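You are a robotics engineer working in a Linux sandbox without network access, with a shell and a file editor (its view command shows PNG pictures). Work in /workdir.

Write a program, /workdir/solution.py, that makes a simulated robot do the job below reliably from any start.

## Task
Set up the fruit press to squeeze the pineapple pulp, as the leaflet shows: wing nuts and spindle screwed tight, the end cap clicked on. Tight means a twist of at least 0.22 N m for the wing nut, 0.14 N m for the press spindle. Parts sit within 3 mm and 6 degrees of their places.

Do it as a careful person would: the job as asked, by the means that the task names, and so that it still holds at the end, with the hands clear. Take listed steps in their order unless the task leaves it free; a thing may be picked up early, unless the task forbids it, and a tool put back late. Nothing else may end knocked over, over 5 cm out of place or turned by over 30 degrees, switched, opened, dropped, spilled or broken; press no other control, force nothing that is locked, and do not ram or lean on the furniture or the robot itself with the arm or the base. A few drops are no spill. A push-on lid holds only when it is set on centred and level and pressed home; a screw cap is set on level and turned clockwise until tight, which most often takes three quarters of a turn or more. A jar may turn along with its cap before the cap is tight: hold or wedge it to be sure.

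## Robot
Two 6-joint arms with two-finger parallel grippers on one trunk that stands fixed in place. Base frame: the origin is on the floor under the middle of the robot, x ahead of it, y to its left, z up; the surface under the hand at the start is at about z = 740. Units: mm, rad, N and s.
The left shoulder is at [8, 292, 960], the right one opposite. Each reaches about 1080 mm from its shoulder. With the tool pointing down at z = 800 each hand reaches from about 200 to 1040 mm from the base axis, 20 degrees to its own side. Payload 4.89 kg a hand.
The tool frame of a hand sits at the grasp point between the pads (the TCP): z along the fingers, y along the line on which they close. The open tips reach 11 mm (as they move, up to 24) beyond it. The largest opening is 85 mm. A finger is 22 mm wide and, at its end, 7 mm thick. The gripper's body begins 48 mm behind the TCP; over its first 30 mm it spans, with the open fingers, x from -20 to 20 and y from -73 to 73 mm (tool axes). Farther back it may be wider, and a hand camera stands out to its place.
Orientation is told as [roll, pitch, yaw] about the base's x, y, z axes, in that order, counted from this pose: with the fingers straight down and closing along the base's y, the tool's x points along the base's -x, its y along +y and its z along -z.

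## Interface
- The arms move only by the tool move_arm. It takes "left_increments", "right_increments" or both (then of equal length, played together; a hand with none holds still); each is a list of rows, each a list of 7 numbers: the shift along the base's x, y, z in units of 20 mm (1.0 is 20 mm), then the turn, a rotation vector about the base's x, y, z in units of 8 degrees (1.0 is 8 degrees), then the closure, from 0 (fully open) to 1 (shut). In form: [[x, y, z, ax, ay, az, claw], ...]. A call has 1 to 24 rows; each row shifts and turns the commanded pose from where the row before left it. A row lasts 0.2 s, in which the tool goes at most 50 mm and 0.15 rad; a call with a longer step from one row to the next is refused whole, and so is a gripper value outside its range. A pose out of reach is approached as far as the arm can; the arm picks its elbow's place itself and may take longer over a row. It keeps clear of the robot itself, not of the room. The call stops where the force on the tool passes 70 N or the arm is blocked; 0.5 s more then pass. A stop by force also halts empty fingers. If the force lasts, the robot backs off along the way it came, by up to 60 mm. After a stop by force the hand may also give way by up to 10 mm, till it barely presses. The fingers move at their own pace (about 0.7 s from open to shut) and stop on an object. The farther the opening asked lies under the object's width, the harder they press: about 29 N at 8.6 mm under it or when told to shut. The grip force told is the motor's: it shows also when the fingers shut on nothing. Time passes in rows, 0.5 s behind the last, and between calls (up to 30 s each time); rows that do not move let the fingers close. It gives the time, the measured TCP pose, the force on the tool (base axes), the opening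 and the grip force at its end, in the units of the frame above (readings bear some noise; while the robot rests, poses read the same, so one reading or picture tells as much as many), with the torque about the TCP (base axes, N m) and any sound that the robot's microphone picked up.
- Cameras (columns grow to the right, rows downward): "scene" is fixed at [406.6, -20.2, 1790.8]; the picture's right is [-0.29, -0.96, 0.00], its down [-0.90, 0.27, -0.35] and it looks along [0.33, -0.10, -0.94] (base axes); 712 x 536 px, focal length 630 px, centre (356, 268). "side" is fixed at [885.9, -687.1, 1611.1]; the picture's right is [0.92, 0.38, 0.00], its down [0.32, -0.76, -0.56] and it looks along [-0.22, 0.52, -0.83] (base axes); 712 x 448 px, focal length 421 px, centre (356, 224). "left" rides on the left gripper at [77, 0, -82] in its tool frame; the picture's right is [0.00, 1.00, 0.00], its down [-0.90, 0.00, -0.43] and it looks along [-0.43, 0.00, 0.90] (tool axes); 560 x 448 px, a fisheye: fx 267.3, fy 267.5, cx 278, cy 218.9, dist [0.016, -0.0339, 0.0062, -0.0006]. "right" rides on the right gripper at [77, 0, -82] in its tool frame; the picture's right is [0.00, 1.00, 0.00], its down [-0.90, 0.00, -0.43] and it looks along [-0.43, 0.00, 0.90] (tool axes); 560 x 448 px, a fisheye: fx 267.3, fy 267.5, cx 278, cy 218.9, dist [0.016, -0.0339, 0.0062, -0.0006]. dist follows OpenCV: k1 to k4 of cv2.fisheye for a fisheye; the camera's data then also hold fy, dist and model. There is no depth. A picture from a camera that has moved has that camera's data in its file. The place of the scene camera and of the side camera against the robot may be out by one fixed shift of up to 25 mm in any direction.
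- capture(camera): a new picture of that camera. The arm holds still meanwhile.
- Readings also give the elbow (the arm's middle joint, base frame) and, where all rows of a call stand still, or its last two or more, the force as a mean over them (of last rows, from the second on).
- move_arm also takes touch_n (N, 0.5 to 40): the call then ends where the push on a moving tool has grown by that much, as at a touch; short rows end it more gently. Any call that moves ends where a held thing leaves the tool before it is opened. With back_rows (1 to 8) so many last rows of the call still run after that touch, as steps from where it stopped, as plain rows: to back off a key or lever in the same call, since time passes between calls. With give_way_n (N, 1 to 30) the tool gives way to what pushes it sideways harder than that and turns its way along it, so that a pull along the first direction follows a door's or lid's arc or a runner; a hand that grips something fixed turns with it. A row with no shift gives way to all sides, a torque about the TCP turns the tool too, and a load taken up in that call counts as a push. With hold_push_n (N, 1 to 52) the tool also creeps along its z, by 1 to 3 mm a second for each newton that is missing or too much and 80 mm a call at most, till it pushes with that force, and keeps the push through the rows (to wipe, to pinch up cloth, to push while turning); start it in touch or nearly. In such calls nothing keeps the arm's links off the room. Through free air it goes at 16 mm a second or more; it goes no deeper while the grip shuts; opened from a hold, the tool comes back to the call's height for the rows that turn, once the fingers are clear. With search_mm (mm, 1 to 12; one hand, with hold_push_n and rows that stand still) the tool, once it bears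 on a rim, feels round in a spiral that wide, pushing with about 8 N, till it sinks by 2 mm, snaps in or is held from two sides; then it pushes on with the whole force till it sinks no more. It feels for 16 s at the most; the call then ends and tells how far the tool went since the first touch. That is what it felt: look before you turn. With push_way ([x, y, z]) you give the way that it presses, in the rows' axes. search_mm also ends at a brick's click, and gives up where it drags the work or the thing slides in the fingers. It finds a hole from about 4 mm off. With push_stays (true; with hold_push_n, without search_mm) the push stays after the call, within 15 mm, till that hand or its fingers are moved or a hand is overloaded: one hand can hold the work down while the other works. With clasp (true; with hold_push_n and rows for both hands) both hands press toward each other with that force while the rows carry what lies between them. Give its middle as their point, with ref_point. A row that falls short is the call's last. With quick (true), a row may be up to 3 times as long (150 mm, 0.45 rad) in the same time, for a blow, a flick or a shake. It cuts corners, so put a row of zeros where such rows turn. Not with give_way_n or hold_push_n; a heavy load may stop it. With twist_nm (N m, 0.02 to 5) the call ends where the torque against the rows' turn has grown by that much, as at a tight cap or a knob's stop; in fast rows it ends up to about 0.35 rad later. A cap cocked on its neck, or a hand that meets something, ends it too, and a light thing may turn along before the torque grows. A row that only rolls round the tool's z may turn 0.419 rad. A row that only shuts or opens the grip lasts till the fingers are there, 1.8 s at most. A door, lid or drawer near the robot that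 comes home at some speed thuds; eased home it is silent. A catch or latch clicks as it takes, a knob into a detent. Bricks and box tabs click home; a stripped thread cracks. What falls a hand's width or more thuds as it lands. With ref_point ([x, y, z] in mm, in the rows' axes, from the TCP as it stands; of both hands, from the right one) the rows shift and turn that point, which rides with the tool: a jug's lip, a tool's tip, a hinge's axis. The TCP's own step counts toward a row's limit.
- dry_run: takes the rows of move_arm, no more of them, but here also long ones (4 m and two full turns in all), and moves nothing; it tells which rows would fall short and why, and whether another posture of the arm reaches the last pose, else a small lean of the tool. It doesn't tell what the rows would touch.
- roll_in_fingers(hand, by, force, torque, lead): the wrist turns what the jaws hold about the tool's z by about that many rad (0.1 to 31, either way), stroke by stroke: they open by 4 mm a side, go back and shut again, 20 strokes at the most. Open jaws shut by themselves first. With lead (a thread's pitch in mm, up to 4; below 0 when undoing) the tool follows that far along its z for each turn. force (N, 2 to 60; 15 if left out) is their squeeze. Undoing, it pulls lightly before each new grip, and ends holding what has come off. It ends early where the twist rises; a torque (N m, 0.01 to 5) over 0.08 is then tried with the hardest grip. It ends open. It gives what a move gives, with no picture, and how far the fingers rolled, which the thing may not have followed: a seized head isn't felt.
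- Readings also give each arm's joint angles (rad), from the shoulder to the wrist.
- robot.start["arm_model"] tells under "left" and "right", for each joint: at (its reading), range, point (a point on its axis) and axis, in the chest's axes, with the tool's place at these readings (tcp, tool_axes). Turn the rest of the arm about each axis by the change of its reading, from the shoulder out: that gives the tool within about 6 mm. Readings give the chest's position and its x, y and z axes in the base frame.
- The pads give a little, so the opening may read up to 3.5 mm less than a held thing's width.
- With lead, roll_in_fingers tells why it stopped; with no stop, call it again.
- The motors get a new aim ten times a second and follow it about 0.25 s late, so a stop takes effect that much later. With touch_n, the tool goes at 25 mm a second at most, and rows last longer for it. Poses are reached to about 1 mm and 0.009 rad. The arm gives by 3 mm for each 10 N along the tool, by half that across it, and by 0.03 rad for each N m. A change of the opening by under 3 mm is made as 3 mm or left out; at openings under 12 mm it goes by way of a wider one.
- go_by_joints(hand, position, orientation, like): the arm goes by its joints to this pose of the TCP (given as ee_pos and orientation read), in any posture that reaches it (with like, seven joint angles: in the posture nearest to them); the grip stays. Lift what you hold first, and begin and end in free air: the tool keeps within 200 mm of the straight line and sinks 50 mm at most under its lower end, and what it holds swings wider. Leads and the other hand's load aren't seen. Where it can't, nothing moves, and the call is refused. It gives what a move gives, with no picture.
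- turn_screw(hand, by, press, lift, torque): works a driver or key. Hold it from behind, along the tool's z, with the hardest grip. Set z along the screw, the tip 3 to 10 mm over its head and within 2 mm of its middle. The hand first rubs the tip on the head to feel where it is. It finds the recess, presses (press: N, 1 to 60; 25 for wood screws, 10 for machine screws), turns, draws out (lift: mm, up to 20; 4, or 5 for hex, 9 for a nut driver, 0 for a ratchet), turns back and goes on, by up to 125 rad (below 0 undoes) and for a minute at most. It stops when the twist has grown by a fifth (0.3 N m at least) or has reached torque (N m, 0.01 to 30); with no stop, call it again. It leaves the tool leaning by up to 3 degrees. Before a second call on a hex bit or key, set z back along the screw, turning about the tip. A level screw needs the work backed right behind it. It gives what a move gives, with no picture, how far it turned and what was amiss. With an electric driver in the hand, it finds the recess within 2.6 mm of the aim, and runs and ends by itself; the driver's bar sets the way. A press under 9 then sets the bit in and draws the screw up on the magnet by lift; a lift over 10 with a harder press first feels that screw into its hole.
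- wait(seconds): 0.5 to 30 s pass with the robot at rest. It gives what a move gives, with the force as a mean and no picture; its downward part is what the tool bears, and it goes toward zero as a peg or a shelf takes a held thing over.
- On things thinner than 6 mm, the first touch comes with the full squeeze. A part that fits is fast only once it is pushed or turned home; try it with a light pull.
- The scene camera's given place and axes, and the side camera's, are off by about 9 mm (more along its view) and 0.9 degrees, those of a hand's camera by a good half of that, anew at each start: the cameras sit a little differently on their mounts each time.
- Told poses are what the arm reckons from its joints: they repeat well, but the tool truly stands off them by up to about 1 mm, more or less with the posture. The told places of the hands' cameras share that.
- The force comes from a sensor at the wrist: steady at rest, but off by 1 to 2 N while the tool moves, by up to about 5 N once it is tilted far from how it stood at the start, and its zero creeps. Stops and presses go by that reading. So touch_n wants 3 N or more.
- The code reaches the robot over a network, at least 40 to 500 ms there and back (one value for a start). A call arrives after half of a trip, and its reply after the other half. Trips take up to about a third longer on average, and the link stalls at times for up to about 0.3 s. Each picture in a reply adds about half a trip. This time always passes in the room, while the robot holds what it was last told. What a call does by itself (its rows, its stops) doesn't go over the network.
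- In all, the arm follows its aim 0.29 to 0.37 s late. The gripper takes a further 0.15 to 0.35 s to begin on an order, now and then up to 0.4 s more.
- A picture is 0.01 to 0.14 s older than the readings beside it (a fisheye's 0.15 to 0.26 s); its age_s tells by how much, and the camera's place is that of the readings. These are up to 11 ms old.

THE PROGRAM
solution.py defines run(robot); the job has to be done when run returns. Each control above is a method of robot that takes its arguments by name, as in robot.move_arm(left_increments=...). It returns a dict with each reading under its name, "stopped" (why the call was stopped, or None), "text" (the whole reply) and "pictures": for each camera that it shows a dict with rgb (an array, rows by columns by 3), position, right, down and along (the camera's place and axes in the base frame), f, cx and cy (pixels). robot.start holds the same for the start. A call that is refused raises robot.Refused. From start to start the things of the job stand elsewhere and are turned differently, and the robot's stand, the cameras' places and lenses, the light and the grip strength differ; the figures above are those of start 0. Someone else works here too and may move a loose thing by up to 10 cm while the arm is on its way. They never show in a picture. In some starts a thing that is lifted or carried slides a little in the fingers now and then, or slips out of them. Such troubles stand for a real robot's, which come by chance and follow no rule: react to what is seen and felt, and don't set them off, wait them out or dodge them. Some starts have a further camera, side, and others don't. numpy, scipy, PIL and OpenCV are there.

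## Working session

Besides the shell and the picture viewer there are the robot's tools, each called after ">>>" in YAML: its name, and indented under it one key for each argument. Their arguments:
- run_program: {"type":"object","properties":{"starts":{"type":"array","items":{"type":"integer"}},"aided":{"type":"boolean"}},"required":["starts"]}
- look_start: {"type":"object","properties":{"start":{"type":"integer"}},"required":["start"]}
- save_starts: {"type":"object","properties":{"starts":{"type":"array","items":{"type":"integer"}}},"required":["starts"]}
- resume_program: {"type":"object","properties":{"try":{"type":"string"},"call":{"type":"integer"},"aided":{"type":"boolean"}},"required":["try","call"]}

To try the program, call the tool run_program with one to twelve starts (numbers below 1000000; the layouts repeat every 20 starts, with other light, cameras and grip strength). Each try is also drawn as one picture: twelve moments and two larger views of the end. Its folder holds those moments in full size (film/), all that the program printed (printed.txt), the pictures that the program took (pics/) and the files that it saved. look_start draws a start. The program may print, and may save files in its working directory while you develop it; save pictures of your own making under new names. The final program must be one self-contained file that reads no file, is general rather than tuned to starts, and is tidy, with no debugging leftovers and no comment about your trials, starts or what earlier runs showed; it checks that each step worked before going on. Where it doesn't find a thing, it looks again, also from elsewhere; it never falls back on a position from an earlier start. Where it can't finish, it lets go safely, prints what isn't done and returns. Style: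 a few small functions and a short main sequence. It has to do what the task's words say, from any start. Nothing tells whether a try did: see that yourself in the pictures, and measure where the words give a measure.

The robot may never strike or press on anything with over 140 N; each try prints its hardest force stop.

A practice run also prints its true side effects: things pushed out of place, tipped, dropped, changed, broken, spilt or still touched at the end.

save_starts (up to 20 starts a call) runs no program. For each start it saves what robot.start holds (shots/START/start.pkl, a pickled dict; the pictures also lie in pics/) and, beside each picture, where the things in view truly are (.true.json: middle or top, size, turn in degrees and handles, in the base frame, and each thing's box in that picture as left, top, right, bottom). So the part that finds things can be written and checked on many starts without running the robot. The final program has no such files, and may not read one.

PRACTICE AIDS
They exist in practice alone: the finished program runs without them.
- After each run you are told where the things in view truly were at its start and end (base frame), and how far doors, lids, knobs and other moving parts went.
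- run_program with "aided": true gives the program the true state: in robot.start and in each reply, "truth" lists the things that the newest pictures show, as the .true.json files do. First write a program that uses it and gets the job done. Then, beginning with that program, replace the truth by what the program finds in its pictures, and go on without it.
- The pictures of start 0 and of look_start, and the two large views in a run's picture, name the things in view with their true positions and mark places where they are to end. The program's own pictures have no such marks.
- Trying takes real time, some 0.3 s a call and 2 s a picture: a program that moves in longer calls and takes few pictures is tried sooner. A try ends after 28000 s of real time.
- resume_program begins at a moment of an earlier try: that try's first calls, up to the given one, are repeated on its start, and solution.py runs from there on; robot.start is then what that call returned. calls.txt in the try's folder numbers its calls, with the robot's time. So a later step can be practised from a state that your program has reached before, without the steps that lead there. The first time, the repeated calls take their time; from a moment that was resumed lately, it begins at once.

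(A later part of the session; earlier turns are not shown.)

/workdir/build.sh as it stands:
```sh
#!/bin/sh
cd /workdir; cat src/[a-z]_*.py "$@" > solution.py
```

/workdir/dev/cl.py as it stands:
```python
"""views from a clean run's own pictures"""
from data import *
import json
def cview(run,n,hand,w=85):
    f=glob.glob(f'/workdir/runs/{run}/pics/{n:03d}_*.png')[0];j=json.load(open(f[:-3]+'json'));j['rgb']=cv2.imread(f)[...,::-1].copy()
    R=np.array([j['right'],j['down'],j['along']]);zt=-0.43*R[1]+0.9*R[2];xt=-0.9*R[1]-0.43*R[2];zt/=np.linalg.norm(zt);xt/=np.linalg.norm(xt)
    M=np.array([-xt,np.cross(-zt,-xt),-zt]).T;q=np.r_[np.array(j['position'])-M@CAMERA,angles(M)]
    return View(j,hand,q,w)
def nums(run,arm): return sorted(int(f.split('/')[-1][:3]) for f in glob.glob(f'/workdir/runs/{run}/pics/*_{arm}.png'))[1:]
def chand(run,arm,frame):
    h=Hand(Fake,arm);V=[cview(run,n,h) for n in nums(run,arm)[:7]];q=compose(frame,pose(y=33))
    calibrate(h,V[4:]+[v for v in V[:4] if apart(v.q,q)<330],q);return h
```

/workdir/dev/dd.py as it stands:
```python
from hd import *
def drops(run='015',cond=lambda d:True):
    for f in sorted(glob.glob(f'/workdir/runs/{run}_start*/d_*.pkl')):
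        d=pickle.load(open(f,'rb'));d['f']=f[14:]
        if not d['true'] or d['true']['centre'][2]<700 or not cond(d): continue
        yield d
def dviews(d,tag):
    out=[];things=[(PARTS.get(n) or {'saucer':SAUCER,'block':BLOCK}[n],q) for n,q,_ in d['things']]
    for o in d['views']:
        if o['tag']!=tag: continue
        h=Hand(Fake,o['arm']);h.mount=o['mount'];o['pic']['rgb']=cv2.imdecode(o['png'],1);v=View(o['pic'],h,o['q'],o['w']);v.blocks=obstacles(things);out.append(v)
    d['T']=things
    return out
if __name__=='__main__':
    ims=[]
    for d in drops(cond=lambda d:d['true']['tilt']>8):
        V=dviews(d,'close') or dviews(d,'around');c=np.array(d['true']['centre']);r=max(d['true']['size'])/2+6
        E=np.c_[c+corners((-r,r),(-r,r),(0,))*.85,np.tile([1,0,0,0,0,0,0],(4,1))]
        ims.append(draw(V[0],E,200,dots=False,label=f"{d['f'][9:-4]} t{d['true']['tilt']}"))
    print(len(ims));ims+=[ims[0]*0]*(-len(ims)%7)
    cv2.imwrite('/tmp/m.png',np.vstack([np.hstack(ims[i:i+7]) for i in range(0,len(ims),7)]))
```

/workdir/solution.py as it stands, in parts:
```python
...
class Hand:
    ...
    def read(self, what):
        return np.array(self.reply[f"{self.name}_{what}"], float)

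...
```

>>> resume_program:
  try: "026_start116"
  call: 728
  aided: true

```text
start 116: the program crashed; ended at 1564 s after 9 calls; force stops 0; side effects: none; picture: runs/027_start116/film.png
truly, at the start (base frame, mm): press frame middle [796.0, 41.0, 858.0], turned -85.0 degrees; juice glass middle [608.0, 140.0, 765.0], turned 172.0 degrees; juice pan middle [841.0, 253.0, 753.0], turned 88.0 degrees; perforated sleeve middle [918.0, 396.0, 775.0], turned 6.0 degrees; pineapple pulp bundle middle [661.0, 285.0, 763.0], turned -91.0 degrees; wooden piston middle [643.0, 410.0, 763.0], turned -33.0 degrees; crossbar middle [748.0, -257.0, 752.0], turned -100.0 degrees; thick washer middle [603.0, -169.0, 758.0], turned -87.0 degrees; thick washer middle [605.0, -219.0, 758.0], turned -87.0 degrees; hand wheel middle [862.0, -395.0, 748.0], turned -82.0 degrees; wing nut middle [608.0, -274.0, 758.0], turned 3.0 degrees; wing nut middle [611.0, -324.0, 758.0], turned 3.0 degrees; press spindle middle [878.0, -248.0, 801.0], turned -99.0 degrees; end cap middle [614.0, -371.0, 757.0], turned -87.0 degrees; parts board middle [608.0, -269.0, 748.0], turned -87.0 degrees; small saucer middle [661.0, 285.0, 748.0], turned -91.0 degrees
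truly, at the end (base frame, mm): press frame middle [796.0, 41.0, 858.0], turned -85.0 degrees; juice glass middle [726.0, 35.0, 771.0], turned -169.0 degrees; juice pan middle [814.0, 42.0, 823.0], turned -86.0 degrees; perforated sleeve middle [830.0, 43.0, 849.0], turned -17.0 degrees; pineapple pulp bundle middle [829.0, 43.0, 832.0], turned -101.0 degrees; wooden piston middle [829.0, 43.0, 873.0], turned -59.0 degrees; crossbar middle [829.0, 43.0, 952.0], turned -85.0 degrees; thick washer middle [822.0, 133.0, 960.0], turned 115.0 degrees; thick washer middle [837.0, -47.0, 960.0], turned -71.0 degrees; hand wheel middle [829.0, 43.0, 990.0], turned -46.0 degrees; wing nut middle [822.0, 133.0, 973.0], turned 44.0 degrees; wing nut middle [836.0, -47.0, 973.0], turned 48.0 degrees; press spindle middle [829.0, 43.0, 954.0], turned -39.0 degrees; end cap middle [829.0, 43.0, 1009.0], turned -55.0 degrees; leaflet middle [1040.0, -216.0, 873.0], turned -90.0 degrees
#1 t1545.0 R 2r d[7.2 2.8 32.0] a[-0.2 -0.2 -0.1] -> [831.0 43.5 1060.5][0.2 -14.9 20.0] F[-0.8 0.6 -0.4] M[-0.06 -0.08 0.00] w31.7 g0.1
#2 t1546.5 R 1r d[0.0 0.0 0.0] a[0.0 0.0 0.0] -> [831.0 44.0 1060.5][0.0 -15.0 19.9] F[-0.3 0.6 -0.3] M[-0.06 -0.02 0.00] w0.0 g28.0
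#3 t1549.2 R 11r d[1.0 0.1 -19.9] a[-0.0 0.0 0.1] touch_n=4 -> [831.8 44.2 1045.4][0.0 -15.0 19.9] F[-0.4 1.1 1.0] M[-0.15 -0.03 0.01] w0.0 g29.4 stopped in row 10 (right hand): the force on the tool changed by as much as was asked; 
#4 t1552.9 R 15r d[0.0 0.0 0.0] a[0.0 0.0 0.0] hold_push_n=20 -> [831.5 44.2 1044.9][0.0 -15.6 19.9] F[-0.1 1.2 20.1] M[-0.19 0.02 0.00] w0.0 g29.8
#5 t1556.5 R 15r d[0.0 0.0 0.0] a[0.0 0.0 0.0] hold_push_n=35 -> [832.0 43.9 1043.8][0.1 -16.2 19.9] F[1.4 1.2 35.6] M[-0.16 0.10 0.01] w0.0 g30.2 heard: snap
#6 t1558.4 R 6r d[0.0 0.0 20.0] a[0.0 0.0 0.0] -> [832.4 44.1 1044.2][0.1 -15.2 19.9] F[-0.3 1.4 4.7] M[-0.17 -0.03 -0.02] w0.0 g30.0
#7 t1560.3 R 6r d[0.0 0.0 19.6] a[0.0 0.0 0.0] -> [832.1 44.2 1060.9][0.1 -15.0 19.9] F[-0.4 0.8 0.0] M[-0.10 -0.02 -0.01] w0.0 g28.1
#8 t1561.8 R 1r d[0.0 0.0 0.0] a[0.0 0.0 0.0] -> [832.1 44.2 1060.9][0.1 -15.0 19.9] F[-0.4 0.8 0.0] M[-0.10 -0.02 -0.02] w36.0 g0.1
#9 t1563.8 R 7r d[-9.2 -5.5 55.0] a[0.0 0.0 0.0] -> [822.9 38.2 1115.6][0.1 -15.0 19.9] F[-0.3 1.4 0.1] M[-0.18 -0.01 -0.02] w36.0 g0.0

Traceback (most recent call last):
  File "solution.py", line 1390, in run
    raise SystemError('harness end')
SystemError: harness end
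```

```bash
cd /workdir; ./build.sh; python3 -m pyflakes solution.py 2>&1 | head; awk 'length>130' solution.py | wc -l; grep -n -i -E "debug|trial|start [0-9]|run [0-9]|todo:|pickle|open\(" solution.py; for i in $(seq 55); do pgrep -f dev/ns.py >/dev/null || break; sleep 10; done; cat /tmp/ns_a.txt
```

```text
python3.13: No module named pyflakes
0
1288:        while todo:
0/48 t90      | OK  true .99/.61 t 93 false .69/.41 t 87 d14
0/210 t90     | OK  true .83/.51 t 90 false .71/.39 t 88 d17
12/48 t90     | OK  true .91/.59 t 93 false .73/.43 t 88 d12
12/178 t125   | OK  true .98/.59 t123 false .75/.38 t 96 d15
12/236 t90    | OK  true 1.04/.63 t 91 false .63/.33 t 95 d22
17/48 t90     | OK  true 1.03/.65 t 93 false .75/.46 t 86 d21
17/180 t125   | OK  true .97/.51 t123 false .69/.44 t 85 d27
17/252 t125   | OK  true .98/.56 t121 false .68/.42 t 93 d16
3/48 t90      | OK  true .95/.57 t 91 false .77/.47 t 93 d13
3/168 t125    | OK  true .90/.58 t124 false .66/.48 t 50 d10
5/48 t90      | OK  true .90/.51 t 93 false .71/.41 t 92 d13
5/214 t90     | OK  true .98/.59 t 91 false .64/.40 t 85 d12
9/48 t90      | OK  true 1.07/.67 t 90 false .72/.44 t 87 d15
9/165 t90     | OK  true .89/.51 t 88 false .76/.39 t 96 d18
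0/d_08 t0     | OK  true 1.14/.71 t  0 false .78/.40 t  0 d9
0/d_09 t43    | OK  true .86/.68 t 45 false .68/.42 t 93 d10
1/d_09 t125   | OK  true 1.04/.69 t123 false .74/.43 t 95 d16
10/d_09 t127  | OK  true 1.06/.68 t125 false .68/.38 t 90 d14
13/d_09 t90   | OK  true .90/.56 t 90 false .75/.45 t 98 d26
3/d_08 t125   | OK  true 1.08/.70 t123 false .81/.51 t 87 d10
5/d_08 t125   | OK  true 1.11/.63 t125 false .86/.46 t 87 d16
7/d_08 t0     | OK  true 1.08/.67 t  0 false .76/.41 t  0 d9
7/d_09 t0     | OK  true 1.07/.65 t  0 false .75/.45 t  0 d8
58            | OK  true .82/.54 t 91 false .63/.33 t 94 d19
121           | OK  true .86/.57 t 90 false .81/.43 t 87 d17
107           | OK  true 1.11/.65 t125 false .75/.46 t 86 d11
```

```bash
cd /workdir; ./build.sh; cp solution.py dev/solution_028.py; rm -rf dev/src_028; cp -r src dev/src_028; python3 -c "import ast;ast.parse(open('solution.py').read())"; tail -5 solution.py
```

```text
        print(f"Stopped: {why}. Not done: {', '.join(step.part.name for step in todo)}.")
        let_go(bench)
    for hand in bench.hands:
        with suppress(Trouble):
            bench.park(hand)
```

>>> run_program:
  starts: [132,133,134,135,136,137,138,139,140,141,142,143]

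```text
start 132: the program ran to its end; ended at 1160 s after 507 calls; force stops 0; side effects: none; picture: runs/028_start132/film.png
truly, at the start (base frame, mm): press frame middle [721.0, -104.0, 858.0], turned -85.0 degrees; juice glass middle [524.0, -63.0, 765.0], turned -27.0 degrees; juice pan middle [809.0, 114.0, 753.0], turned -81.0 degrees; perforated sleeve middle [781.0, 273.0, 775.0], turned -169.0 degrees; pineapple pulp bundle middle [579.0, 152.0, 763.0], turned -58.0 degrees; wooden piston middle [599.0, 293.0, 763.0], turned -67.0 degrees; crossbar middle [654.0, -445.0, 752.0], turned 77.0 degrees; thick washer middle [499.0, -256.0, 758.0], turned -90.0 degrees; thick washer middle [499.0, -306.0, 758.0], turned -90.0 degrees; hand wheel middle [792.0, -445.0, 748.0], turned -163.0 degrees; wing nut middle [499.0, -361.0, 758.0], turned 0.0 degrees; wing nut middle [499.0, -411.0, 758.0], turned 0.0 degrees; press spindle middle [794.0, -304.0, 801.0], turned -88.0 degrees; end cap middle [499.0, -458.0, 757.0], turned -90.0 degrees; small saucer middle [579.0, 152.0, 748.0], turned -58.0 degrees; spindle block middle [794.0, -304.0, 762.0], turned -88.0 degrees
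truly, at the end (base frame, mm): press frame middle [720.0, -104.0, 858.0], turned -85.0 degrees; juice glass middle [650.0, -111.0, 771.0], turned -51.0 degrees; juice pan middle [737.0, -104.0, 823.0], turned -85.0 degrees; perforated sleeve middle [754.0, -102.0, 849.0], turned 167.0 degrees; pineapple pulp bundle middle [753.0, -102.0, 832.0], turned -67.0 degrees; wooden piston middle [754.0, -103.0, 873.0], turned -88.0 degrees; crossbar middle [753.0, -101.0, 952.0], turned -85.0 degrees; thick washer middle [745.0, -11.0, 960.0], turned -88.0 degrees; thick washer middle [761.0, -191.0, 960.0], turned -84.0 degrees; hand wheel middle [753.0, -101.0, 990.0], turned -128.0 degrees; wing nut middle [745.0, -11.0, 973.0], turned 56.0 degrees; wing nut middle [762.0, -190.0, 973.0], turned 76.0 degrees; press spindle middle [753.0, -101.0, 954.0], turned -176.0 degrees; end cap middle [753.0, -101.0, 1009.0], turned -40.0 degrees; parts board middle [499.0, -356.0, 748.0], turned -90.0 degrees; cracker tray middle [615.0, 665.0, 761.0], turned -90.0 degrees
The glass is in place.
The pan is in place.
The pulp is in place.
The sleeve is in place.
Setback: the fingers missed the piston.
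The piston is in place.
The crossbar is in place.
The washer is in place.
The washer is in place.
The wing nut is in place.
The wing nut is in place.
The spindle is in place.
The wheel is in place.
The cap is in place.

start 133: the program ran to its end; ended at 1214 s after 505 calls; force stops 0; side effects: none; picture: runs/028_start133/film.png
truly, at the start (base frame, mm): press frame middle [685.0, -3.0, 858.0], turned 81.0 degrees; juice glass middle [505.0, -27.0, 765.0], turned 128.0 degrees; juice pan middle [772.0, 236.0, 753.0], turned -89.0 degrees; perforated sleeve middle [802.0, 397.0, 775.0], turned -114.0 degrees; pineapple pulp bundle middle [549.0, 296.0, 763.0], turned -109.0 degrees; wooden piston middle [486.0, 159.0, 763.0], turned -126.0 degrees; crossbar middle [645.0, -259.0, 752.0], turned -84.0 degrees; thick washer middle [514.0, -186.0, 758.0], turned -86.0 degrees; thick washer middle [517.0, -236.0, 758.0], turned -86.0 degrees; hand wheel middle [706.0, -450.0, 748.0], turned -154.0 degrees; wing nut middle [521.0, -291.0, 758.0], turned 4.0 degrees; wing nut middle [524.0, -341.0, 758.0], turned 4.0 degrees; press spindle middle [726.0, -211.0, 801.0], turned -78.0 degrees; end cap middle [527.0, -388.0, 757.0], turned -86.0 degrees; spindle block middle [726.0, -211.0, 762.0], turned -78.0 degrees; small saucer middle [549.0, 296.0, 748.0], turned -109.0 degrees
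truly, at the end (base frame, mm): press frame middle [685.0, -3.0, 858.0], turned 81.0 degrees; juice glass middle [755.0, -15.0, 771.0], turned 92.0 degrees; juice pan middle [669.0, -1.0, 823.0], turned 81.0 degrees; perforated sleeve middle [653.0, 2.0, 849.0], turned -169.0 degrees; pineapple pulp bundle middle [653.0, 2.0, 832.0], turned -133.0 degrees; wooden piston middle [652.0, 2.0, 873.0], turned -137.0 degrees; crossbar middle [652.0, 2.0, 952.0], turned 81.0 degrees; thick washer middle [638.0, -87.0, 960.0], turned -92.0 degrees; thick washer middle [667.0, 91.0, 960.0], turned -55.0 degrees; hand wheel middle [652.0, 2.0, 990.0], turned -119.0 degrees; wing nut middle [638.0, -87.0, 973.0], turned 96.0 degrees; wing nut middle [667.0, 91.0, 973.0], turned 114.0 degrees; press spindle middle [652.0, 2.0, 954.0], turned -174.0 degrees; end cap middle [652.0, 2.0, 1009.0], turned -54.0 degrees; white bearing middle [530.0, -685.0, 758.0], turned -90.0 degrees; small saucer middle [549.0, 296.0, 748.0], turned -109.0 degrees
Setback: the glass is not where it was.
The glass is in place.
The pan is in place.
The pulp is in place.
The sleeve is in place.
The piston is in place.
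The crossbar is in place.
The washer is in place.
The washer is in place.
The wing nut is in place.
The wing nut is in place.
The spindle is in place.
The wheel is in place.
The cap is in place.

start 134: the program ran to its end; ended at 1458 s after 402 calls; force stops 0; side effects: none; picture: runs/028_start134/film.png
truly, at the start (base frame, mm): press frame middle [771.0, 58.0, 858.0], turned -71.0 degrees; juice glass middle [592.0, 463.0, 765.0], turned -100.0 degrees; juice pan middle [857.0, 301.0, 753.0], turned -84.0 degrees; perforated sleeve middle [789.0, 446.0, 775.0], turned 162.0 degrees; pineapple pulp bundle middle [630.0, 278.0, 763.0], turned -91.0 degrees; wooden piston middle [682.0, 465.0, 763.0], turned -94.0 degrees; crossbar middle [749.0, -246.0, 752.0], turned -91.0 degrees; thick washer middle [655.0, -126.0, 758.0], turned -93.0 degrees; thick washer middle [653.0, -176.0, 758.0], turned -93.0 degrees; hand wheel middle [869.0, -269.0, 748.0], turned -125.0 degrees; wing nut middle [650.0, -231.0, 758.0], turned -3.0 degrees; wing nut middle [647.0, -281.0, 758.0], turned -3.0 degrees; press spindle middle [887.0, -158.0, 801.0], turned -88.0 degrees; end cap middle [644.0, -328.0, 757.0], turned -93.0 degrees; small saucer middle [630.0, 279.0, 748.0], turned -91.0 degrees; parts board middle [650.0, -226.0, 748.0], turned -93.0 degrees
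truly, at the end (base frame, mm): press frame middle [771.0, 58.0, 858.0], turned -71.0 degrees; juice glass middle [703.0, 35.0, 771.0], turned -90.0 degrees; juice pan middle [788.0, 63.0, 823.0], turned -72.0 degrees; perforated sleeve middle [803.0, 68.0, 849.0], turned 135.0 degrees; pineapple pulp bundle middle [803.0, 69.0, 832.0], turned -103.0 degrees; wooden piston middle [802.0, 69.0, 873.0], turned -125.0 degrees; crossbar middle [743.0, -244.0, 756.0], turned -95.0 degrees; thick washer middle [655.0, -126.0, 758.0], turned -93.0 degrees; thick washer middle [653.0, -176.0, 758.0], turned -93.0 degrees; hand wheel middle [869.0, -269.0, 748.0], turned -125.0 degrees; wing nut middle [650.0, -231.0, 758.0], turned -3.0 degrees; wing nut middle [647.0, -281.0, 758.0], turned -3.0 degrees; press spindle middle [887.0, -158.0, 801.0], turned -88.0 degrees; end cap middle [644.0, -328.0, 757.0], turned -93.0 degrees; white bearing middle [630.0, -635.0, 758.0], turned -90.0 degrees; white bearing middle [680.0, -635.0, 758.0], turned -90.0 degrees
Setback: the glass is not where it was.
The glass is in place.
The pan is in place.
The pulp is in place.
The sleeve is in place.
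The piston is in place.
Setback: the crossbar has slipped out of the fingers.
Stopped: the crossbar is not to be seen. Not done: crossbar, washer, washer, wing nut, wing nut, spindle, wheel, cap.

start 135: the program ran to its end; ended at 961 s after 467 calls; force stops 0; side effects: none; picture: runs/028_start135/film.png
truly, at the start (base frame, mm): press frame middle [597.0, 60.0, 858.0], turned 152.0 degrees; juice glass middle [844.0, 177.0, 765.0], turned 48.0 degrees; juice pan middle [669.0, 285.0, 753.0], turned -90.0 degrees; perforated sleeve middle [852.0, 413.0, 775.0], turned 17.0 degrees; pineapple pulp bundle middle [474.0, 375.0, 763.0], turned -94.0 degrees; wooden piston middle [633.0, 411.0, 763.0], turned -19.0 degrees; crossbar middle [656.0, -441.0, 752.0], turned -6.0 degrees; thick washer middle [510.0, -158.0, 758.0], turned -99.0 degrees; thick washer middle [502.0, -207.0, 758.0], turned -99.0 degrees; hand wheel middle [672.0, -312.0, 748.0], turned 176.0 degrees; wing nut middle [494.0, -262.0, 758.0], turned -9.0 degrees; wing nut middle [486.0, -311.0, 758.0], turned -9.0 degrees; press spindle middle [733.0, -185.0, 801.0], turned -70.0 degrees; end cap middle [479.0, -357.0, 757.0], turned -99.0 degrees; parts board middle [494.0, -257.0, 748.0], turned -99.0 degrees; small saucer middle [474.0, 375.0, 748.0], turned -94.0 degrees
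truly, at the end (base frame, mm): press frame middle [597.0, 60.0, 858.0], turned 152.0 degrees; juice glass middle [631.0, 124.0, 771.0], turned 124.0 degrees; juice pan middle [588.0, 44.0, 823.0], turned 152.0 degrees; perforated sleeve middle [582.0, 31.0, 849.0], turned 4.0 degrees; pineapple pulp bundle middle [581.0, 31.0, 832.0], turned -107.0 degrees; wooden piston middle [582.0, 31.0, 873.0], turned -32.0 degrees; crossbar middle [582.0, 30.0, 952.0], turned -28.0 degrees; thick washer middle [662.0, -11.0, 960.0], turned -86.0 degrees; thick washer middle [502.0, 73.0, 960.0], turned -59.0 degrees; hand wheel middle [583.0, 30.0, 990.0], turned -152.0 degrees; wing nut middle [662.0, -11.0, 973.0], turned 85.0 degrees; wing nut middle [502.0, 72.0, 973.0], turned 110.0 degrees; press spindle middle [582.0, 30.0, 954.0], turned -142.0 degrees; end cap middle [582.0, 30.0, 1009.0], turned -58.0 degrees; small saucer middle [474.0, 375.0, 748.0], turned -94.0 degrees; white bearing middle [480.0, -635.0, 758.0], turned -90.0 degrees
The glass is in place.
The pan is in place.
The pulp is in place.
The sleeve is in place.
The piston is in place.
The crossbar is in place.
The washer is in place.
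The washer is in place.
The wing nut is in place.
The wing nut is in place.
The spindle is in place.
The wheel is in place.
The cap is in place.

start 136: the program ran to its end; ended at 1262 s after 629 calls; force stops 0; side effects: none; picture: runs/028_start136/film.png
truly, at the start (base frame, mm): press frame middle [796.0, 40.0, 858.0], turned -85.0 degrees; juice glass middle [608.0, 140.0, 765.0], turned 171.0 degrees; juice pan middle [841.0, 253.0, 753.0], turned 88.0 degrees; perforated sleeve middle [918.0, 396.0, 775.0], turned 6.0 degrees; pineapple pulp bundle middle [661.0, 285.0, 763.0], turned -91.0 degrees; wooden piston middle [643.0, 410.0, 763.0], turned -33.0 degrees; crossbar middle [747.0, -257.0, 752.0], turned -100.0 degrees; thick washer middle [603.0, -169.0, 758.0], turned -87.0 degrees; thick washer middle [605.0, -219.0, 758.0], turned -87.0 degrees; hand wheel middle [862.0, -395.0, 748.0], turned -82.0 degrees; wing nut middle [608.0, -274.0, 758.0], turned 3.0 degrees; wing nut middle [611.0, -324.0, 758.0], turned 3.0 degrees; press spindle middle [878.0, -248.0, 801.0], turned -99.0 degrees; end cap middle [614.0, -371.0, 757.0], turned -87.0 degrees; parts board middle [608.0, -269.0, 748.0], turned -87.0 degrees; spindle block middle [878.0, -248.0, 762.0], turned -99.0 degrees
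truly, at the end (base frame, mm): press frame middle [796.0, 40.0, 858.0], turned -86.0 degrees; juice glass middle [725.0, 34.0, 771.0], turned -169.0 degrees; juice pan middle [813.0, 42.0, 823.0], turned -85.0 degrees; perforated sleeve middle [830.0, 43.0, 849.0], turned -19.0 degrees; pineapple pulp bundle middle [829.0, 43.0, 832.0], turned -101.0 degrees; wooden piston middle [829.0, 42.0, 873.0], turned -59.0 degrees; crossbar middle [830.0, 43.0, 952.0], turned -86.0 degrees; thick washer middle [822.0, 132.0, 960.0], turned -82.0 degrees; thick washer middle [836.0, -47.0, 960.0], turned -81.0 degrees; hand wheel middle [830.0, 43.0, 990.0], turned -48.0 degrees; wing nut middle [822.0, 133.0, 973.0], turned 50.0 degrees; wing nut middle [836.0, -47.0, 973.0], turned 47.0 degrees; press spindle middle [830.0, 43.0, 954.0], turned -32.0 degrees; end cap middle [830.0, 43.0, 1009.0], turned -50.0 degrees; white bearing middle [630.0, -685.0, 758.0], turned -90.0 degrees; parts board middle [608.0, -269.0, 748.0], turned -87.0 degrees
The glass is in place.
The pan is in place.
The pulp is in place.
The sleeve is in place.
The piston is in place.
The crossbar is in place.
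The washer is in place.
The washer is in place.
The wing nut is in place.
The wing nut is in place.
The spindle is in place.
The wheel is in place.
The cap is in place.

start 137: the program ran to its end; ended at 1062 s after 481 calls; force stops 0; side effects: none; picture: runs/028_start137/film.png
truly, at the start (base frame, mm): press frame middle [645.0, -105.0, 858.0], turned -180.0 degrees; juice glass middle [574.0, 52.0, 765.0], turned 165.0 degrees; juice pan middle [717.0, 155.0, 753.0], turned 1.0 degrees; perforated sleeve middle [859.0, -57.0, 775.0], turned 3.0 degrees; pineapple pulp bundle middle [531.0, 190.0, 763.0], turned -90.0 degrees; wooden piston middle [662.0, 310.0, 763.0], turned -146.0 degrees; crossbar middle [651.0, -408.0, 752.0], turned -87.0 degrees; thick washer middle [511.0, -276.0, 758.0], turned -87.0 degrees; thick washer middle [514.0, -326.0, 758.0], turned -87.0 degrees; hand wheel middle [760.0, -442.0, 748.0], turned -73.0 degrees; wing nut middle [517.0, -381.0, 758.0], turned 3.0 degrees; wing nut middle [520.0, -431.0, 758.0], turned 3.0 degrees; press spindle middle [741.0, -280.0, 801.0], turned -94.0 degrees; end cap middle [523.0, -478.0, 757.0], turned -87.0 degrees; small saucer middle [531.0, 190.0, 748.0], turned -90.0 degrees; parts board middle [517.0, -376.0, 748.0], turned -87.0 degrees
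truly, at the end (base frame, mm): press frame middle [645.0, -105.0, 858.0], turned -179.0 degrees; juice glass middle [644.0, -35.0, 771.0], turned 105.0 degrees; juice pan middle [646.0, -123.0, 823.0], turned -180.0 degrees; perforated sleeve middle [646.0, -138.0, 849.0], turned 18.0 degrees; pineapple pulp bundle middle [644.0, -139.0, 832.0], turned -105.0 degrees; wooden piston middle [646.0, -138.0, 873.0], turned -175.0 degrees; crossbar middle [645.0, -139.0, 952.0], turned 1.0 degrees; thick washer middle [735.0, -138.0, 960.0], turned -73.0 degrees; thick washer middle [555.0, -139.0, 960.0], turned -58.0 degrees; hand wheel middle [645.0, -139.0, 990.0], turned -43.0 degrees; wing nut middle [735.0, -138.0, 973.0], turned 93.0 degrees; wing nut middle [555.0, -139.0, 973.0], turned 85.0 degrees; press spindle middle [645.0, -139.0, 954.0], turned -179.0 degrees; end cap middle [645.0, -139.0, 1009.0], turned -44.0 degrees; parts board middle [517.0, -376.0, 748.0], turned -87.0 degrees; cracker tray middle [615.0, 665.0, 761.0], turned -90.0 degrees
The glass is in place.
The pan is in place.
The pulp is in place.
The sleeve is in place.
The piston is in place.
The crossbar is in place.
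The washer is in place.
The washer is in place.
The wing nut is in place.
The wing nut is in place.
The spindle is in place.
The wheel is in place.
The cap is in place.

start 138: the program ran to its end; ended at 944 s after 482 calls; force stops 0; side effects: none; picture: runs/028_start138/film.png
truly, at the start (base frame, mm): press frame middle [691.0, -135.0, 858.0], turned -90.0 degrees; juice glass middle [635.0, 45.0, 765.0], turned 147.0 degrees; juice pan middle [887.0, 123.0, 753.0], turned 47.0 degrees; perforated sleeve middle [900.0, -41.0, 775.0], turned 83.0 degrees; pineapple pulp bundle middle [665.0, 160.0, 763.0], turned -90.0 degrees; wooden piston middle [700.0, 265.0, 763.0], turned -90.0 degrees; crossbar middle [770.0, -378.0, 752.0], turned -76.0 degrees; thick washer middle [642.0, -295.0, 758.0], turned -88.0 degrees; thick washer middle [644.0, -345.0, 758.0], turned -88.0 degrees; hand wheel middle [888.0, -245.0, 748.0], turned 1.0 degrees; wing nut middle [646.0, -400.0, 758.0], turned 2.0 degrees; wing nut middle [648.0, -450.0, 758.0], turned 2.0 degrees; press spindle middle [913.0, -356.0, 801.0], turned -84.0 degrees; end cap middle [650.0, -497.0, 757.0], turned -88.0 degrees; small saucer middle [665.0, 160.0, 748.0], turned -90.0 degrees; parts board middle [646.0, -395.0, 748.0], turned -88.0 degrees
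truly, at the end (base frame, mm): press frame middle [691.0, -135.0, 858.0], turned -90.0 degrees; juice glass middle [620.0, -135.0, 771.0], turned 161.0 degrees; juice pan middle [709.0, -135.0, 823.0], turned -90.0 degrees; perforated sleeve middle [724.0, -135.0, 849.0], turned 38.0 degrees; pineapple pulp bundle middle [724.0, -135.0, 832.0], turned -105.0 degrees; wooden piston middle [724.0, -135.0, 873.0], turned -120.0 degrees; crossbar middle [724.0, -135.0, 952.0], turned 90.0 degrees; thick washer middle [724.0, -44.0, 960.0], turned -76.0 degrees; thick washer middle [724.0, -224.0, 960.0], turned -72.0 degrees; hand wheel middle [725.0, -135.0, 990.0], turned 16.0 degrees; wing nut middle [724.0, -45.0, 973.0], turned 75.0 degrees; wing nut middle [724.0, -225.0, 973.0], turned 67.0 degrees; press spindle middle [724.0, -135.0, 954.0], turned -160.0 degrees; end cap middle [724.0, -135.0, 1009.0], turned -45.0 degrees; parts board middle [646.0, -395.0, 748.0], turned -88.0 degrees
The glass is in place.
The pan is in place.
The pulp is in place.
The sleeve is in place.
The piston is in place.
The crossbar is in place.
The washer is in place.
The washer is in place.
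The wing nut is in place.
The wing nut is in place.
The spindle is in place.
The wheel is in place.
The cap is in place.

start 139: the program ran to its end; ended at 1423 s after 646 calls; force stops 0; side effects: none; picture: runs/028_start139/film.png
truly, at the start (base frame, mm): press frame middle [791.0, -30.0, 858.0], turned -90.0 degrees; juice glass middle [629.0, 33.0, 765.0], turned -94.0 degrees; juice pan middle [857.0, 218.0, 753.0], turned -121.0 degrees; perforated sleeve middle [929.0, 386.0, 775.0], turned 87.0 degrees; pineapple pulp bundle middle [592.0, 278.0, 763.0], turned -110.0 degrees; wooden piston middle [806.0, 372.0, 763.0], turned 95.0 degrees; crossbar middle [530.0, -371.0, 752.0], turned -85.0 degrees; thick washer middle [626.0, -90.0, 758.0], turned -94.0 degrees; thick washer middle [622.0, -140.0, 758.0], turned -94.0 degrees; hand wheel middle [749.0, -337.0, 748.0], turned -84.0 degrees; wing nut middle [619.0, -195.0, 758.0], turned -4.0 degrees; wing nut middle [616.0, -245.0, 758.0], turned -4.0 degrees; press spindle middle [835.0, -201.0, 801.0], turned -83.0 degrees; end cap middle [612.0, -292.0, 757.0], turned -94.0 degrees; parts board middle [619.0, -190.0, 748.0], turned -94.0 degrees; small saucer middle [592.0, 278.0, 748.0], turned -110.0 degrees
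truly, at the end (base frame, mm): press frame middle [791.0, -30.0, 858.0], turned -90.0 degrees; juice glass middle [720.0, -30.0, 771.0], turned -64.0 degrees; juice pan middle [808.0, -30.0, 823.0], turned -90.0 degrees; perforated sleeve middle [825.0, -29.0, 849.0], turned 77.0 degrees; wooden piston middle [824.0, -30.0, 873.0], turned 67.0 degrees; crossbar middle [824.0, -30.0, 952.0], turned 90.0 degrees; thick washer middle [825.0, 59.0, 960.0], turned -88.0 degrees; thick washer middle [823.0, -121.0, 960.0], turned -93.0 degrees; hand wheel middle [824.0, -29.0, 990.0], turned -69.0 degrees; wing nut middle [825.0, 60.0, 973.0], turned 56.0 degrees; wing nut middle [823.0, -120.0, 973.0], turned 81.0 degrees; press spindle middle [824.0, -30.0, 954.0], turned -56.0 degrees; end cap middle [824.0, -30.0, 1009.0], turned -75.0 degrees; white bearing middle [580.0, -685.0, 758.0], turned -90.0 degrees; small saucer middle [592.0, 278.0, 748.0], turned -110.0 degrees; white bearing middle [630.0, -685.0, 758.0], turned -90.0 degrees
The glass is in place.
Setback: the pan has slipped out of the fingers.
The pan is in place.
The pulp is in place.
Setback: the sleeve has slipped out of the fingers.
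The sleeve is in place.
Setback: the piston has slipped out of the fingers.
The piston is in place.
The crossbar is in place.
The washer is in place.
The washer is in place.
The wing nut is in place.
The wing nut is in place.
The spindle is in place.
The wheel is in place.
The cap is in place.

start 140: the program ran to its end; ended at 1170 s after 502 calls; force stops 0; side effects: none; picture: runs/028_start140/film.png
truly, at the start (base frame, mm): press frame middle [684.0, -99.0, 858.0], turned -84.0 degrees; juice glass middle [500.0, -140.0, 765.0], turned -139.0 degrees; juice pan middle [939.0, 59.0, 753.0], turned 106.0 degrees; perforated sleeve middle [922.0, 236.0, 775.0], turned -169.0 degrees; pineapple pulp bundle middle [653.0, 175.0, 763.0], turned -93.0 degrees; wooden piston middle [670.0, 306.0, 763.0], turned 176.0 degrees; crossbar middle [656.0, -380.0, 752.0], turned -99.0 degrees; thick washer middle [533.0, -286.0, 758.0], turned -84.0 degrees; thick washer middle [538.0, -335.0, 758.0], turned -84.0 degrees; hand wheel middle [805.0, -484.0, 748.0], turned 174.0 degrees; wing nut middle [543.0, -390.0, 758.0], turned 6.0 degrees; wing nut middle [548.0, -440.0, 758.0], turned 6.0 degrees; press spindle middle [775.0, -323.0, 801.0], turned -113.0 degrees; end cap middle [553.0, -487.0, 757.0], turned -84.0 degrees; parts board middle [543.0, -385.0, 748.0], turned -84.0 degrees; small saucer middle [653.0, 175.0, 748.0], turned -93.0 degrees
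truly, at the end (base frame, mm): press frame middle [684.0, -99.0, 858.0], turned -84.0 degrees; juice glass middle [614.0, -106.0, 771.0], turned -148.0 degrees; juice pan middle [702.0, -98.0, 823.0], turned -83.0 degrees; perforated sleeve middle [717.0, -96.0, 849.0], turned 167.0 degrees; pineapple pulp bundle middle [718.0, -96.0, 832.0], turned -103.0 degrees; wooden piston middle [717.0, -96.0, 873.0], turned 151.0 degrees; crossbar middle [717.0, -95.0, 952.0], turned 96.0 degrees; thick washer middle [708.0, -7.0, 960.0], turned -51.0 degrees; thick washer middle [727.0, -185.0, 960.0], turned -67.0 degrees; hand wheel middle [718.0, -96.0, 990.0], turned -149.0 degrees; wing nut middle [708.0, -6.0, 973.0], turned 87.0 degrees; wing nut middle [726.0, -185.0, 973.0], turned 79.0 degrees; press spindle middle [717.0, -95.0, 954.0], turned 177.0 degrees; end cap middle [717.0, -95.0, 1009.0], turned -39.0 degrees; parts board middle [543.0, -385.0, 748.0], turned -84.0 degrees; cracker tray middle [615.0, 665.0, 761.0], turned -90.0 degrees
The glass is in place.
Setback: the fingers missed the pan.
The pan is in place.
The pulp is in place.
The sleeve is in place.
The piston is in place.
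The crossbar is in place.
The washer is in place.
The washer is in place.
The wing nut is in place.
The wing nut is in place.
The spindle is in place.
The wheel is in place.
The cap is in place.

start 141: the program ran to its end; ended at 1127 s after 523 calls; force stops 0; side effects: none; picture: runs/028_start141/film.png
truly, at the start (base frame, mm): press frame middle [661.0, 0.0, 858.0], turned -89.0 degrees; juice glass middle [505.0, 168.0, 765.0], turned 93.0 degrees; juice pan middle [812.0, 242.0, 753.0], turned -64.0 degrees; perforated sleeve middle [755.0, 413.0, 775.0], turned -10.0 degrees; pineapple pulp bundle middle [531.0, 283.0, 763.0], turned -96.0 degrees; wooden piston middle [594.0, 404.0, 763.0], turned -96.0 degrees; crossbar middle [486.0, -367.0, 752.0], turned 85.0 degrees; thick washer middle [564.0, -220.0, 758.0], turned -85.0 degrees; thick washer middle [568.0, -270.0, 758.0], turned -85.0 degrees; hand wheel middle [729.0, -401.0, 748.0], turned -121.0 degrees; wing nut middle [573.0, -325.0, 758.0], turned 5.0 degrees; wing nut middle [578.0, -375.0, 758.0], turned 5.0 degrees; press spindle middle [719.0, -194.0, 801.0], turned -115.0 degrees; end cap middle [582.0, -422.0, 757.0], turned -85.0 degrees; parts board middle [573.0, -320.0, 748.0], turned -85.0 degrees; spindle block middle [719.0, -194.0, 762.0], turned -115.0 degrees
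truly, at the end (base frame, mm): press frame middle [661.0, 0.0, 858.0], turned -89.0 degrees; juice glass middle [590.0, -1.0, 771.0], turned 104.0 degrees; juice pan middle [677.0, 1.0, 823.0], turned -89.0 degrees; perforated sleeve middle [694.0, 1.0, 849.0], turned -56.0 degrees; pineapple pulp bundle middle [693.0, 2.0, 832.0], turned -125.0 degrees; wooden piston middle [693.0, 1.0, 873.0], turned -139.0 degrees; crossbar middle [694.0, 1.0, 952.0], turned -89.0 degrees; thick washer middle [692.0, 91.0, 960.0], turned -79.0 degrees; thick washer middle [695.0, -89.0, 960.0], turned -74.0 degrees; hand wheel middle [693.0, 0.0, 990.0], turned -81.0 degrees; wing nut middle [692.0, 91.0, 973.0], turned 104.0 degrees; wing nut middle [695.0, -89.0, 973.0], turned 87.0 degrees; press spindle middle [694.0, 1.0, 954.0], turned -35.0 degrees; end cap middle [694.0, 1.0, 1009.0], turned -43.0 degrees; white bearing middle [530.0, -685.0, 758.0], turned -90.0 degrees; parts board middle [573.0, -320.0, 748.0], turned -85.0 degrees
The glass is in place.
The pan is in place.
The pulp is in place.
The sleeve is in place.
The piston is in place.
Setback: the fingers met something on the way to the crossbar.
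The crossbar is in place.
The washer is in place.
The washer is in place.
The wing nut is in place.
The wing nut is in place.
Setback: the spindle has slipped out of the fingers.
The spindle is in place.
The wheel is in place.
The cap is in place.

start 142: the program ran to its end; ended at 975 s after 466 calls; force stops 0; side effects: none; picture: runs/028_start142/film.png
truly, at the start (base frame, mm): press frame middle [671.0, -164.0, 858.0], turned -95.0 degrees; juice glass middle [469.0, -66.0, 765.0], turned -124.0 degrees; juice pan middle [715.0, 81.0, 753.0], turned 167.0 degrees; perforated sleeve middle [895.0, 186.0, 775.0], turned -5.0 degrees; pineapple pulp bundle middle [510.0, 156.0, 763.0], turned -94.0 degrees; wooden piston middle [717.0, 233.0, 763.0], turned -169.0 degrees; crossbar middle [617.0, -427.0, 752.0], turned -95.0 degrees; thick washer middle [533.0, -336.0, 758.0], turned -96.0 degrees; thick washer middle [528.0, -386.0, 758.0], turned -96.0 degrees; hand wheel middle [785.0, -495.0, 748.0], turned -105.0 degrees; wing nut middle [521.0, -441.0, 758.0], turned -6.0 degrees; wing nut middle [516.0, -490.0, 758.0], turned -6.0 degrees; press spindle middle [734.0, -340.0, 801.0], turned -79.0 degrees; end cap middle [511.0, -537.0, 757.0], turned -96.0 degrees; parts board middle [522.0, -436.0, 748.0], turned -96.0 degrees; spindle block middle [734.0, -340.0, 762.0], turned -79.0 degrees
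truly, at the end (base frame, mm): press frame middle [671.0, -164.0, 858.0], turned -95.0 degrees; juice glass middle [600.0, -158.0, 771.0], turned -159.0 degrees; juice pan middle [687.0, -166.0, 823.0], turned -96.0 degrees; perforated sleeve middle [704.0, -168.0, 849.0], turned -41.0 degrees; pineapple pulp bundle middle [704.0, -167.0, 832.0], turned -115.0 degrees; wooden piston middle [704.0, -168.0, 873.0], turned 156.0 degrees; crossbar middle [704.0, -168.0, 952.0], turned 84.0 degrees; thick washer middle [712.0, -77.0, 960.0], turned -84.0 degrees; thick washer middle [695.0, -257.0, 960.0], turned -68.0 degrees; hand wheel middle [703.0, -168.0, 990.0], turned -81.0 degrees; wing nut middle [712.0, -78.0, 973.0], turned 99.0 degrees; wing nut middle [695.0, -257.0, 973.0], turned 84.0 degrees; press spindle middle [704.0, -168.0, 954.0], turned -166.0 degrees; end cap middle [704.0, -168.0, 1009.0], turned -50.0 degrees; parts board middle [522.0, -436.0, 748.0], turned -96.0 degrees; cracker tray middle [565.0, 615.0, 761.0], turned -90.0 degrees
The glass is in place.
The pan is in place.
The pulp is in place.
The sleeve is in place.
The piston is in place.
The crossbar is in place.
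The washer is in place.
The washer is in place.
The wing nut is in place.
The wing nut is in place.
The spindle is in place.
The wheel is in place.
The cap is in place.

start 143: the program ran to its end; ended at 1086 s after 472 calls; force stops 0; side effects: none; picture: runs/028_start143/film.png
truly, at the start (base frame, mm): press frame middle [647.0, -149.0, 858.0], turned 102.0 degrees; juice glass middle [469.0, -266.0, 765.0], turned 69.0 degrees; juice pan middle [701.0, 83.0, 753.0], turned -103.0 degrees; perforated sleeve middle [756.0, 240.0, 775.0], turned -55.0 degrees; pineapple pulp bundle middle [491.0, 98.0, 763.0], turned -91.0 degrees; wooden piston middle [637.0, 248.0, 763.0], turned -78.0 degrees; crossbar middle [619.0, -441.0, 752.0], turned -94.0 degrees; thick washer middle [505.0, -355.0, 758.0], turned -88.0 degrees; thick washer middle [506.0, -405.0, 758.0], turned -88.0 degrees; hand wheel middle [730.0, -533.0, 748.0], turned 130.0 degrees; wing nut middle [508.0, -460.0, 758.0], turned 2.0 degrees; wing nut middle [509.0, -510.0, 758.0], turned 2.0 degrees; press spindle middle [717.0, -364.0, 801.0], turned -76.0 degrees; end cap middle [511.0, -557.0, 757.0], turned -88.0 degrees; small saucer middle [491.0, 98.0, 748.0], turned -91.0 degrees; parts board middle [508.0, -455.0, 748.0], turned -88.0 degrees
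truly, at the end (base frame, mm): press frame middle [646.0, -149.0, 858.0], turned 102.0 degrees; juice glass middle [715.0, -133.0, 771.0], turned 126.0 degrees; juice pan middle [630.0, -152.0, 823.0], turned 102.0 degrees; perforated sleeve middle [614.0, -156.0, 849.0], turned -89.0 degrees; pineapple pulp bundle middle [614.0, -156.0, 832.0], turned -109.0 degrees; wooden piston middle [613.0, -156.0, 873.0], turned -111.0 degrees; crossbar middle [614.0, -155.0, 952.0], turned 102.0 degrees; thick washer middle [633.0, -243.0, 960.0], turned -77.0 degrees; thick washer middle [596.0, -67.0, 960.0], turned -62.0 degrees; hand wheel middle [614.0, -155.0, 990.0], turned 157.0 degrees; wing nut middle [633.0, -243.0, 973.0], turned 91.0 degrees; wing nut middle [596.0, -67.0, 973.0], turned 102.0 degrees; press spindle middle [614.0, -155.0, 954.0], turned -170.0 degrees; end cap middle [614.0, -155.0, 1009.0], turned -52.0 degrees; parts board middle [508.0, -455.0, 748.0], turned -88.0 degrees; cracker tray middle [565.0, 615.0, 761.0], turned -90.0 degrees
The glass is in place.
The pan is in place.
The pulp is in place.
The sleeve is in place.
The piston is in place.
The crossbar is in place.
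The washer is in place.
The washer is in place.
The wing nut is in place.
The wing nut is in place.
The spindle is in place.
The wheel is in place.
The cap is in place.
```

```bash
cd /workdir; ls runs/028_start134 runs/028_start134/film; ls runs/028_start134/pics | tail -70 | tr '\n' ' '; cat dev/cl.py dev/cr.py
```

```text
runs/028_start134:
calls.txt
film
film.png
pics
printed.txt
solution.py

runs/028_start134/film:
00_0s.png
01_26s.png
02_97s.png
03_156s.png
04_228s.png
05_287s.png
06_396s.png
07_507s.png
08_667s.png
09_886s.png
10_1260s.png
11_1458s.png
323_right.json 323_right.png 325_right.json 325_right.png 327_right.json 327_right.png 331_right.json 331_right.png 335_right.json 335_right.png 338_right.json 338_right.png 343_right.json 343_right.png 347_right.json 347_right.png 350_right.json 350_right.png 355_right.json 355_right.png 360_right.json 360_right.png 364_right.json 364_right.png 368_right.json 368_right.png 371_right.json 371_right.png 375_right.json 375_right.png 378_left.json 378_left.png 380_left.json 380_left.png 382_left.json 382_left.png 384_left.json 384_left.png 387_right.json 387_right.png 389_right.json 389_right.png 391_right.json 391_right.png 393_right.json 393_right.png 398_left.json 398_left.png 401_left.json 401_left.png 404_left.json 404_left.png 409_left.json 409_left.png 414_left.json 414_left.png 418_left.json 418_left.png 424_right.json 424_right.png 428_right.json 428_right.png 432_right.json 432_right.png 438_right.json 438_right.png 442_right.json 442_right.png 446_right.json 446_right.png """views from a clean run's own pictures"""
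from data import *
import json
def cview(run,n,hand,w=85):
    f=glob.glob(f'/workdir/runs/{run}/pics/{n:03d}_*.png')[0];j=json.load(open(f[:-3]+'json'));j['rgb']=cv2.imread(f)[...,::-1].copy()
    R=np.array([j['right'],j['down'],j['along']]);zt=-0.43*R[1]+0.9*R[2];xt=-0.9*R[1]-0.43*R[2];zt/=np.linalg.norm(zt);xt/=np.linalg.norm(xt)
    M=np.array([-xt,np.cross(-zt,-xt),-zt]).T;q=np.r_[np.array(j['position'])-M@CAMERA,angles(M)]
    return View(j,hand,q,w)
def nums(run,arm): return sorted(int(f.split('/')[-1][:3]) for f in glob.glob(f'/workdir/runs/{run}/pics/*_{arm}.png'))[1:]
def chand(run,arm,frame):
    h=Hand(Fake,arm);V=[cview(run,n,h) for n in nums(run,arm)[:7]];q=compose(frame,pose(y=33))
    calibrate(h,V[4:]+[v for v in V[:4] if apart(v.q,q)<330],q);return h
"""crops round a base-frame point from a run's own pictures: cr.py RUN x y z half n1 n2 ..."""
import sys,json,glob,cv2,numpy as np
def proj(j,p):
    R=np.array([j['right'],j['down'],j['along']]);v=R@(np.array(p)-j['position']);r=np.hypot(v[0],v[1]);a=np.arctan2(r,v[2])
    b=a*np.polyval([*j['dist'][::-1],1],a*a);return v[:2]*b/r*(j['f'],j['fy'])+(j['cx'],j['cy']),np.linalg.norm(v)
if __name__=='__main__':
    run=sys.argv[1];p=list(map(float,sys.argv[2:5]));half=float(sys.argv[5]);ims=[]
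    for n in sys.argv[6:]:
        f=glob.glob(f'/workdir/runs/{run}/pics/{n}_*.png')[0];j=json.load(open(f[:-3]+'json'));c,d=proj(j,p);h=half*267/d;z=150/h
        im=cv2.warpAffine(cv2.imread(f),np.array([[z,0,150-z*c[0]],[0,z,150-z*c[1]]]),(300,300),flags=cv2.INTER_CUBIC)
        cv2.putText(im,f'{n} d{d:.0f}',(2,14),0,.5,(255,0,0),1,cv2.LINE_AA);ims.append(im)
    ims+=[ims[0]*0]*(-len(ims)%4);cv2.imwrite('/tmp/m.png',np.vstack([np.hstack(ims[i:i+4]) for i in range(0,len(ims),4)]))
```

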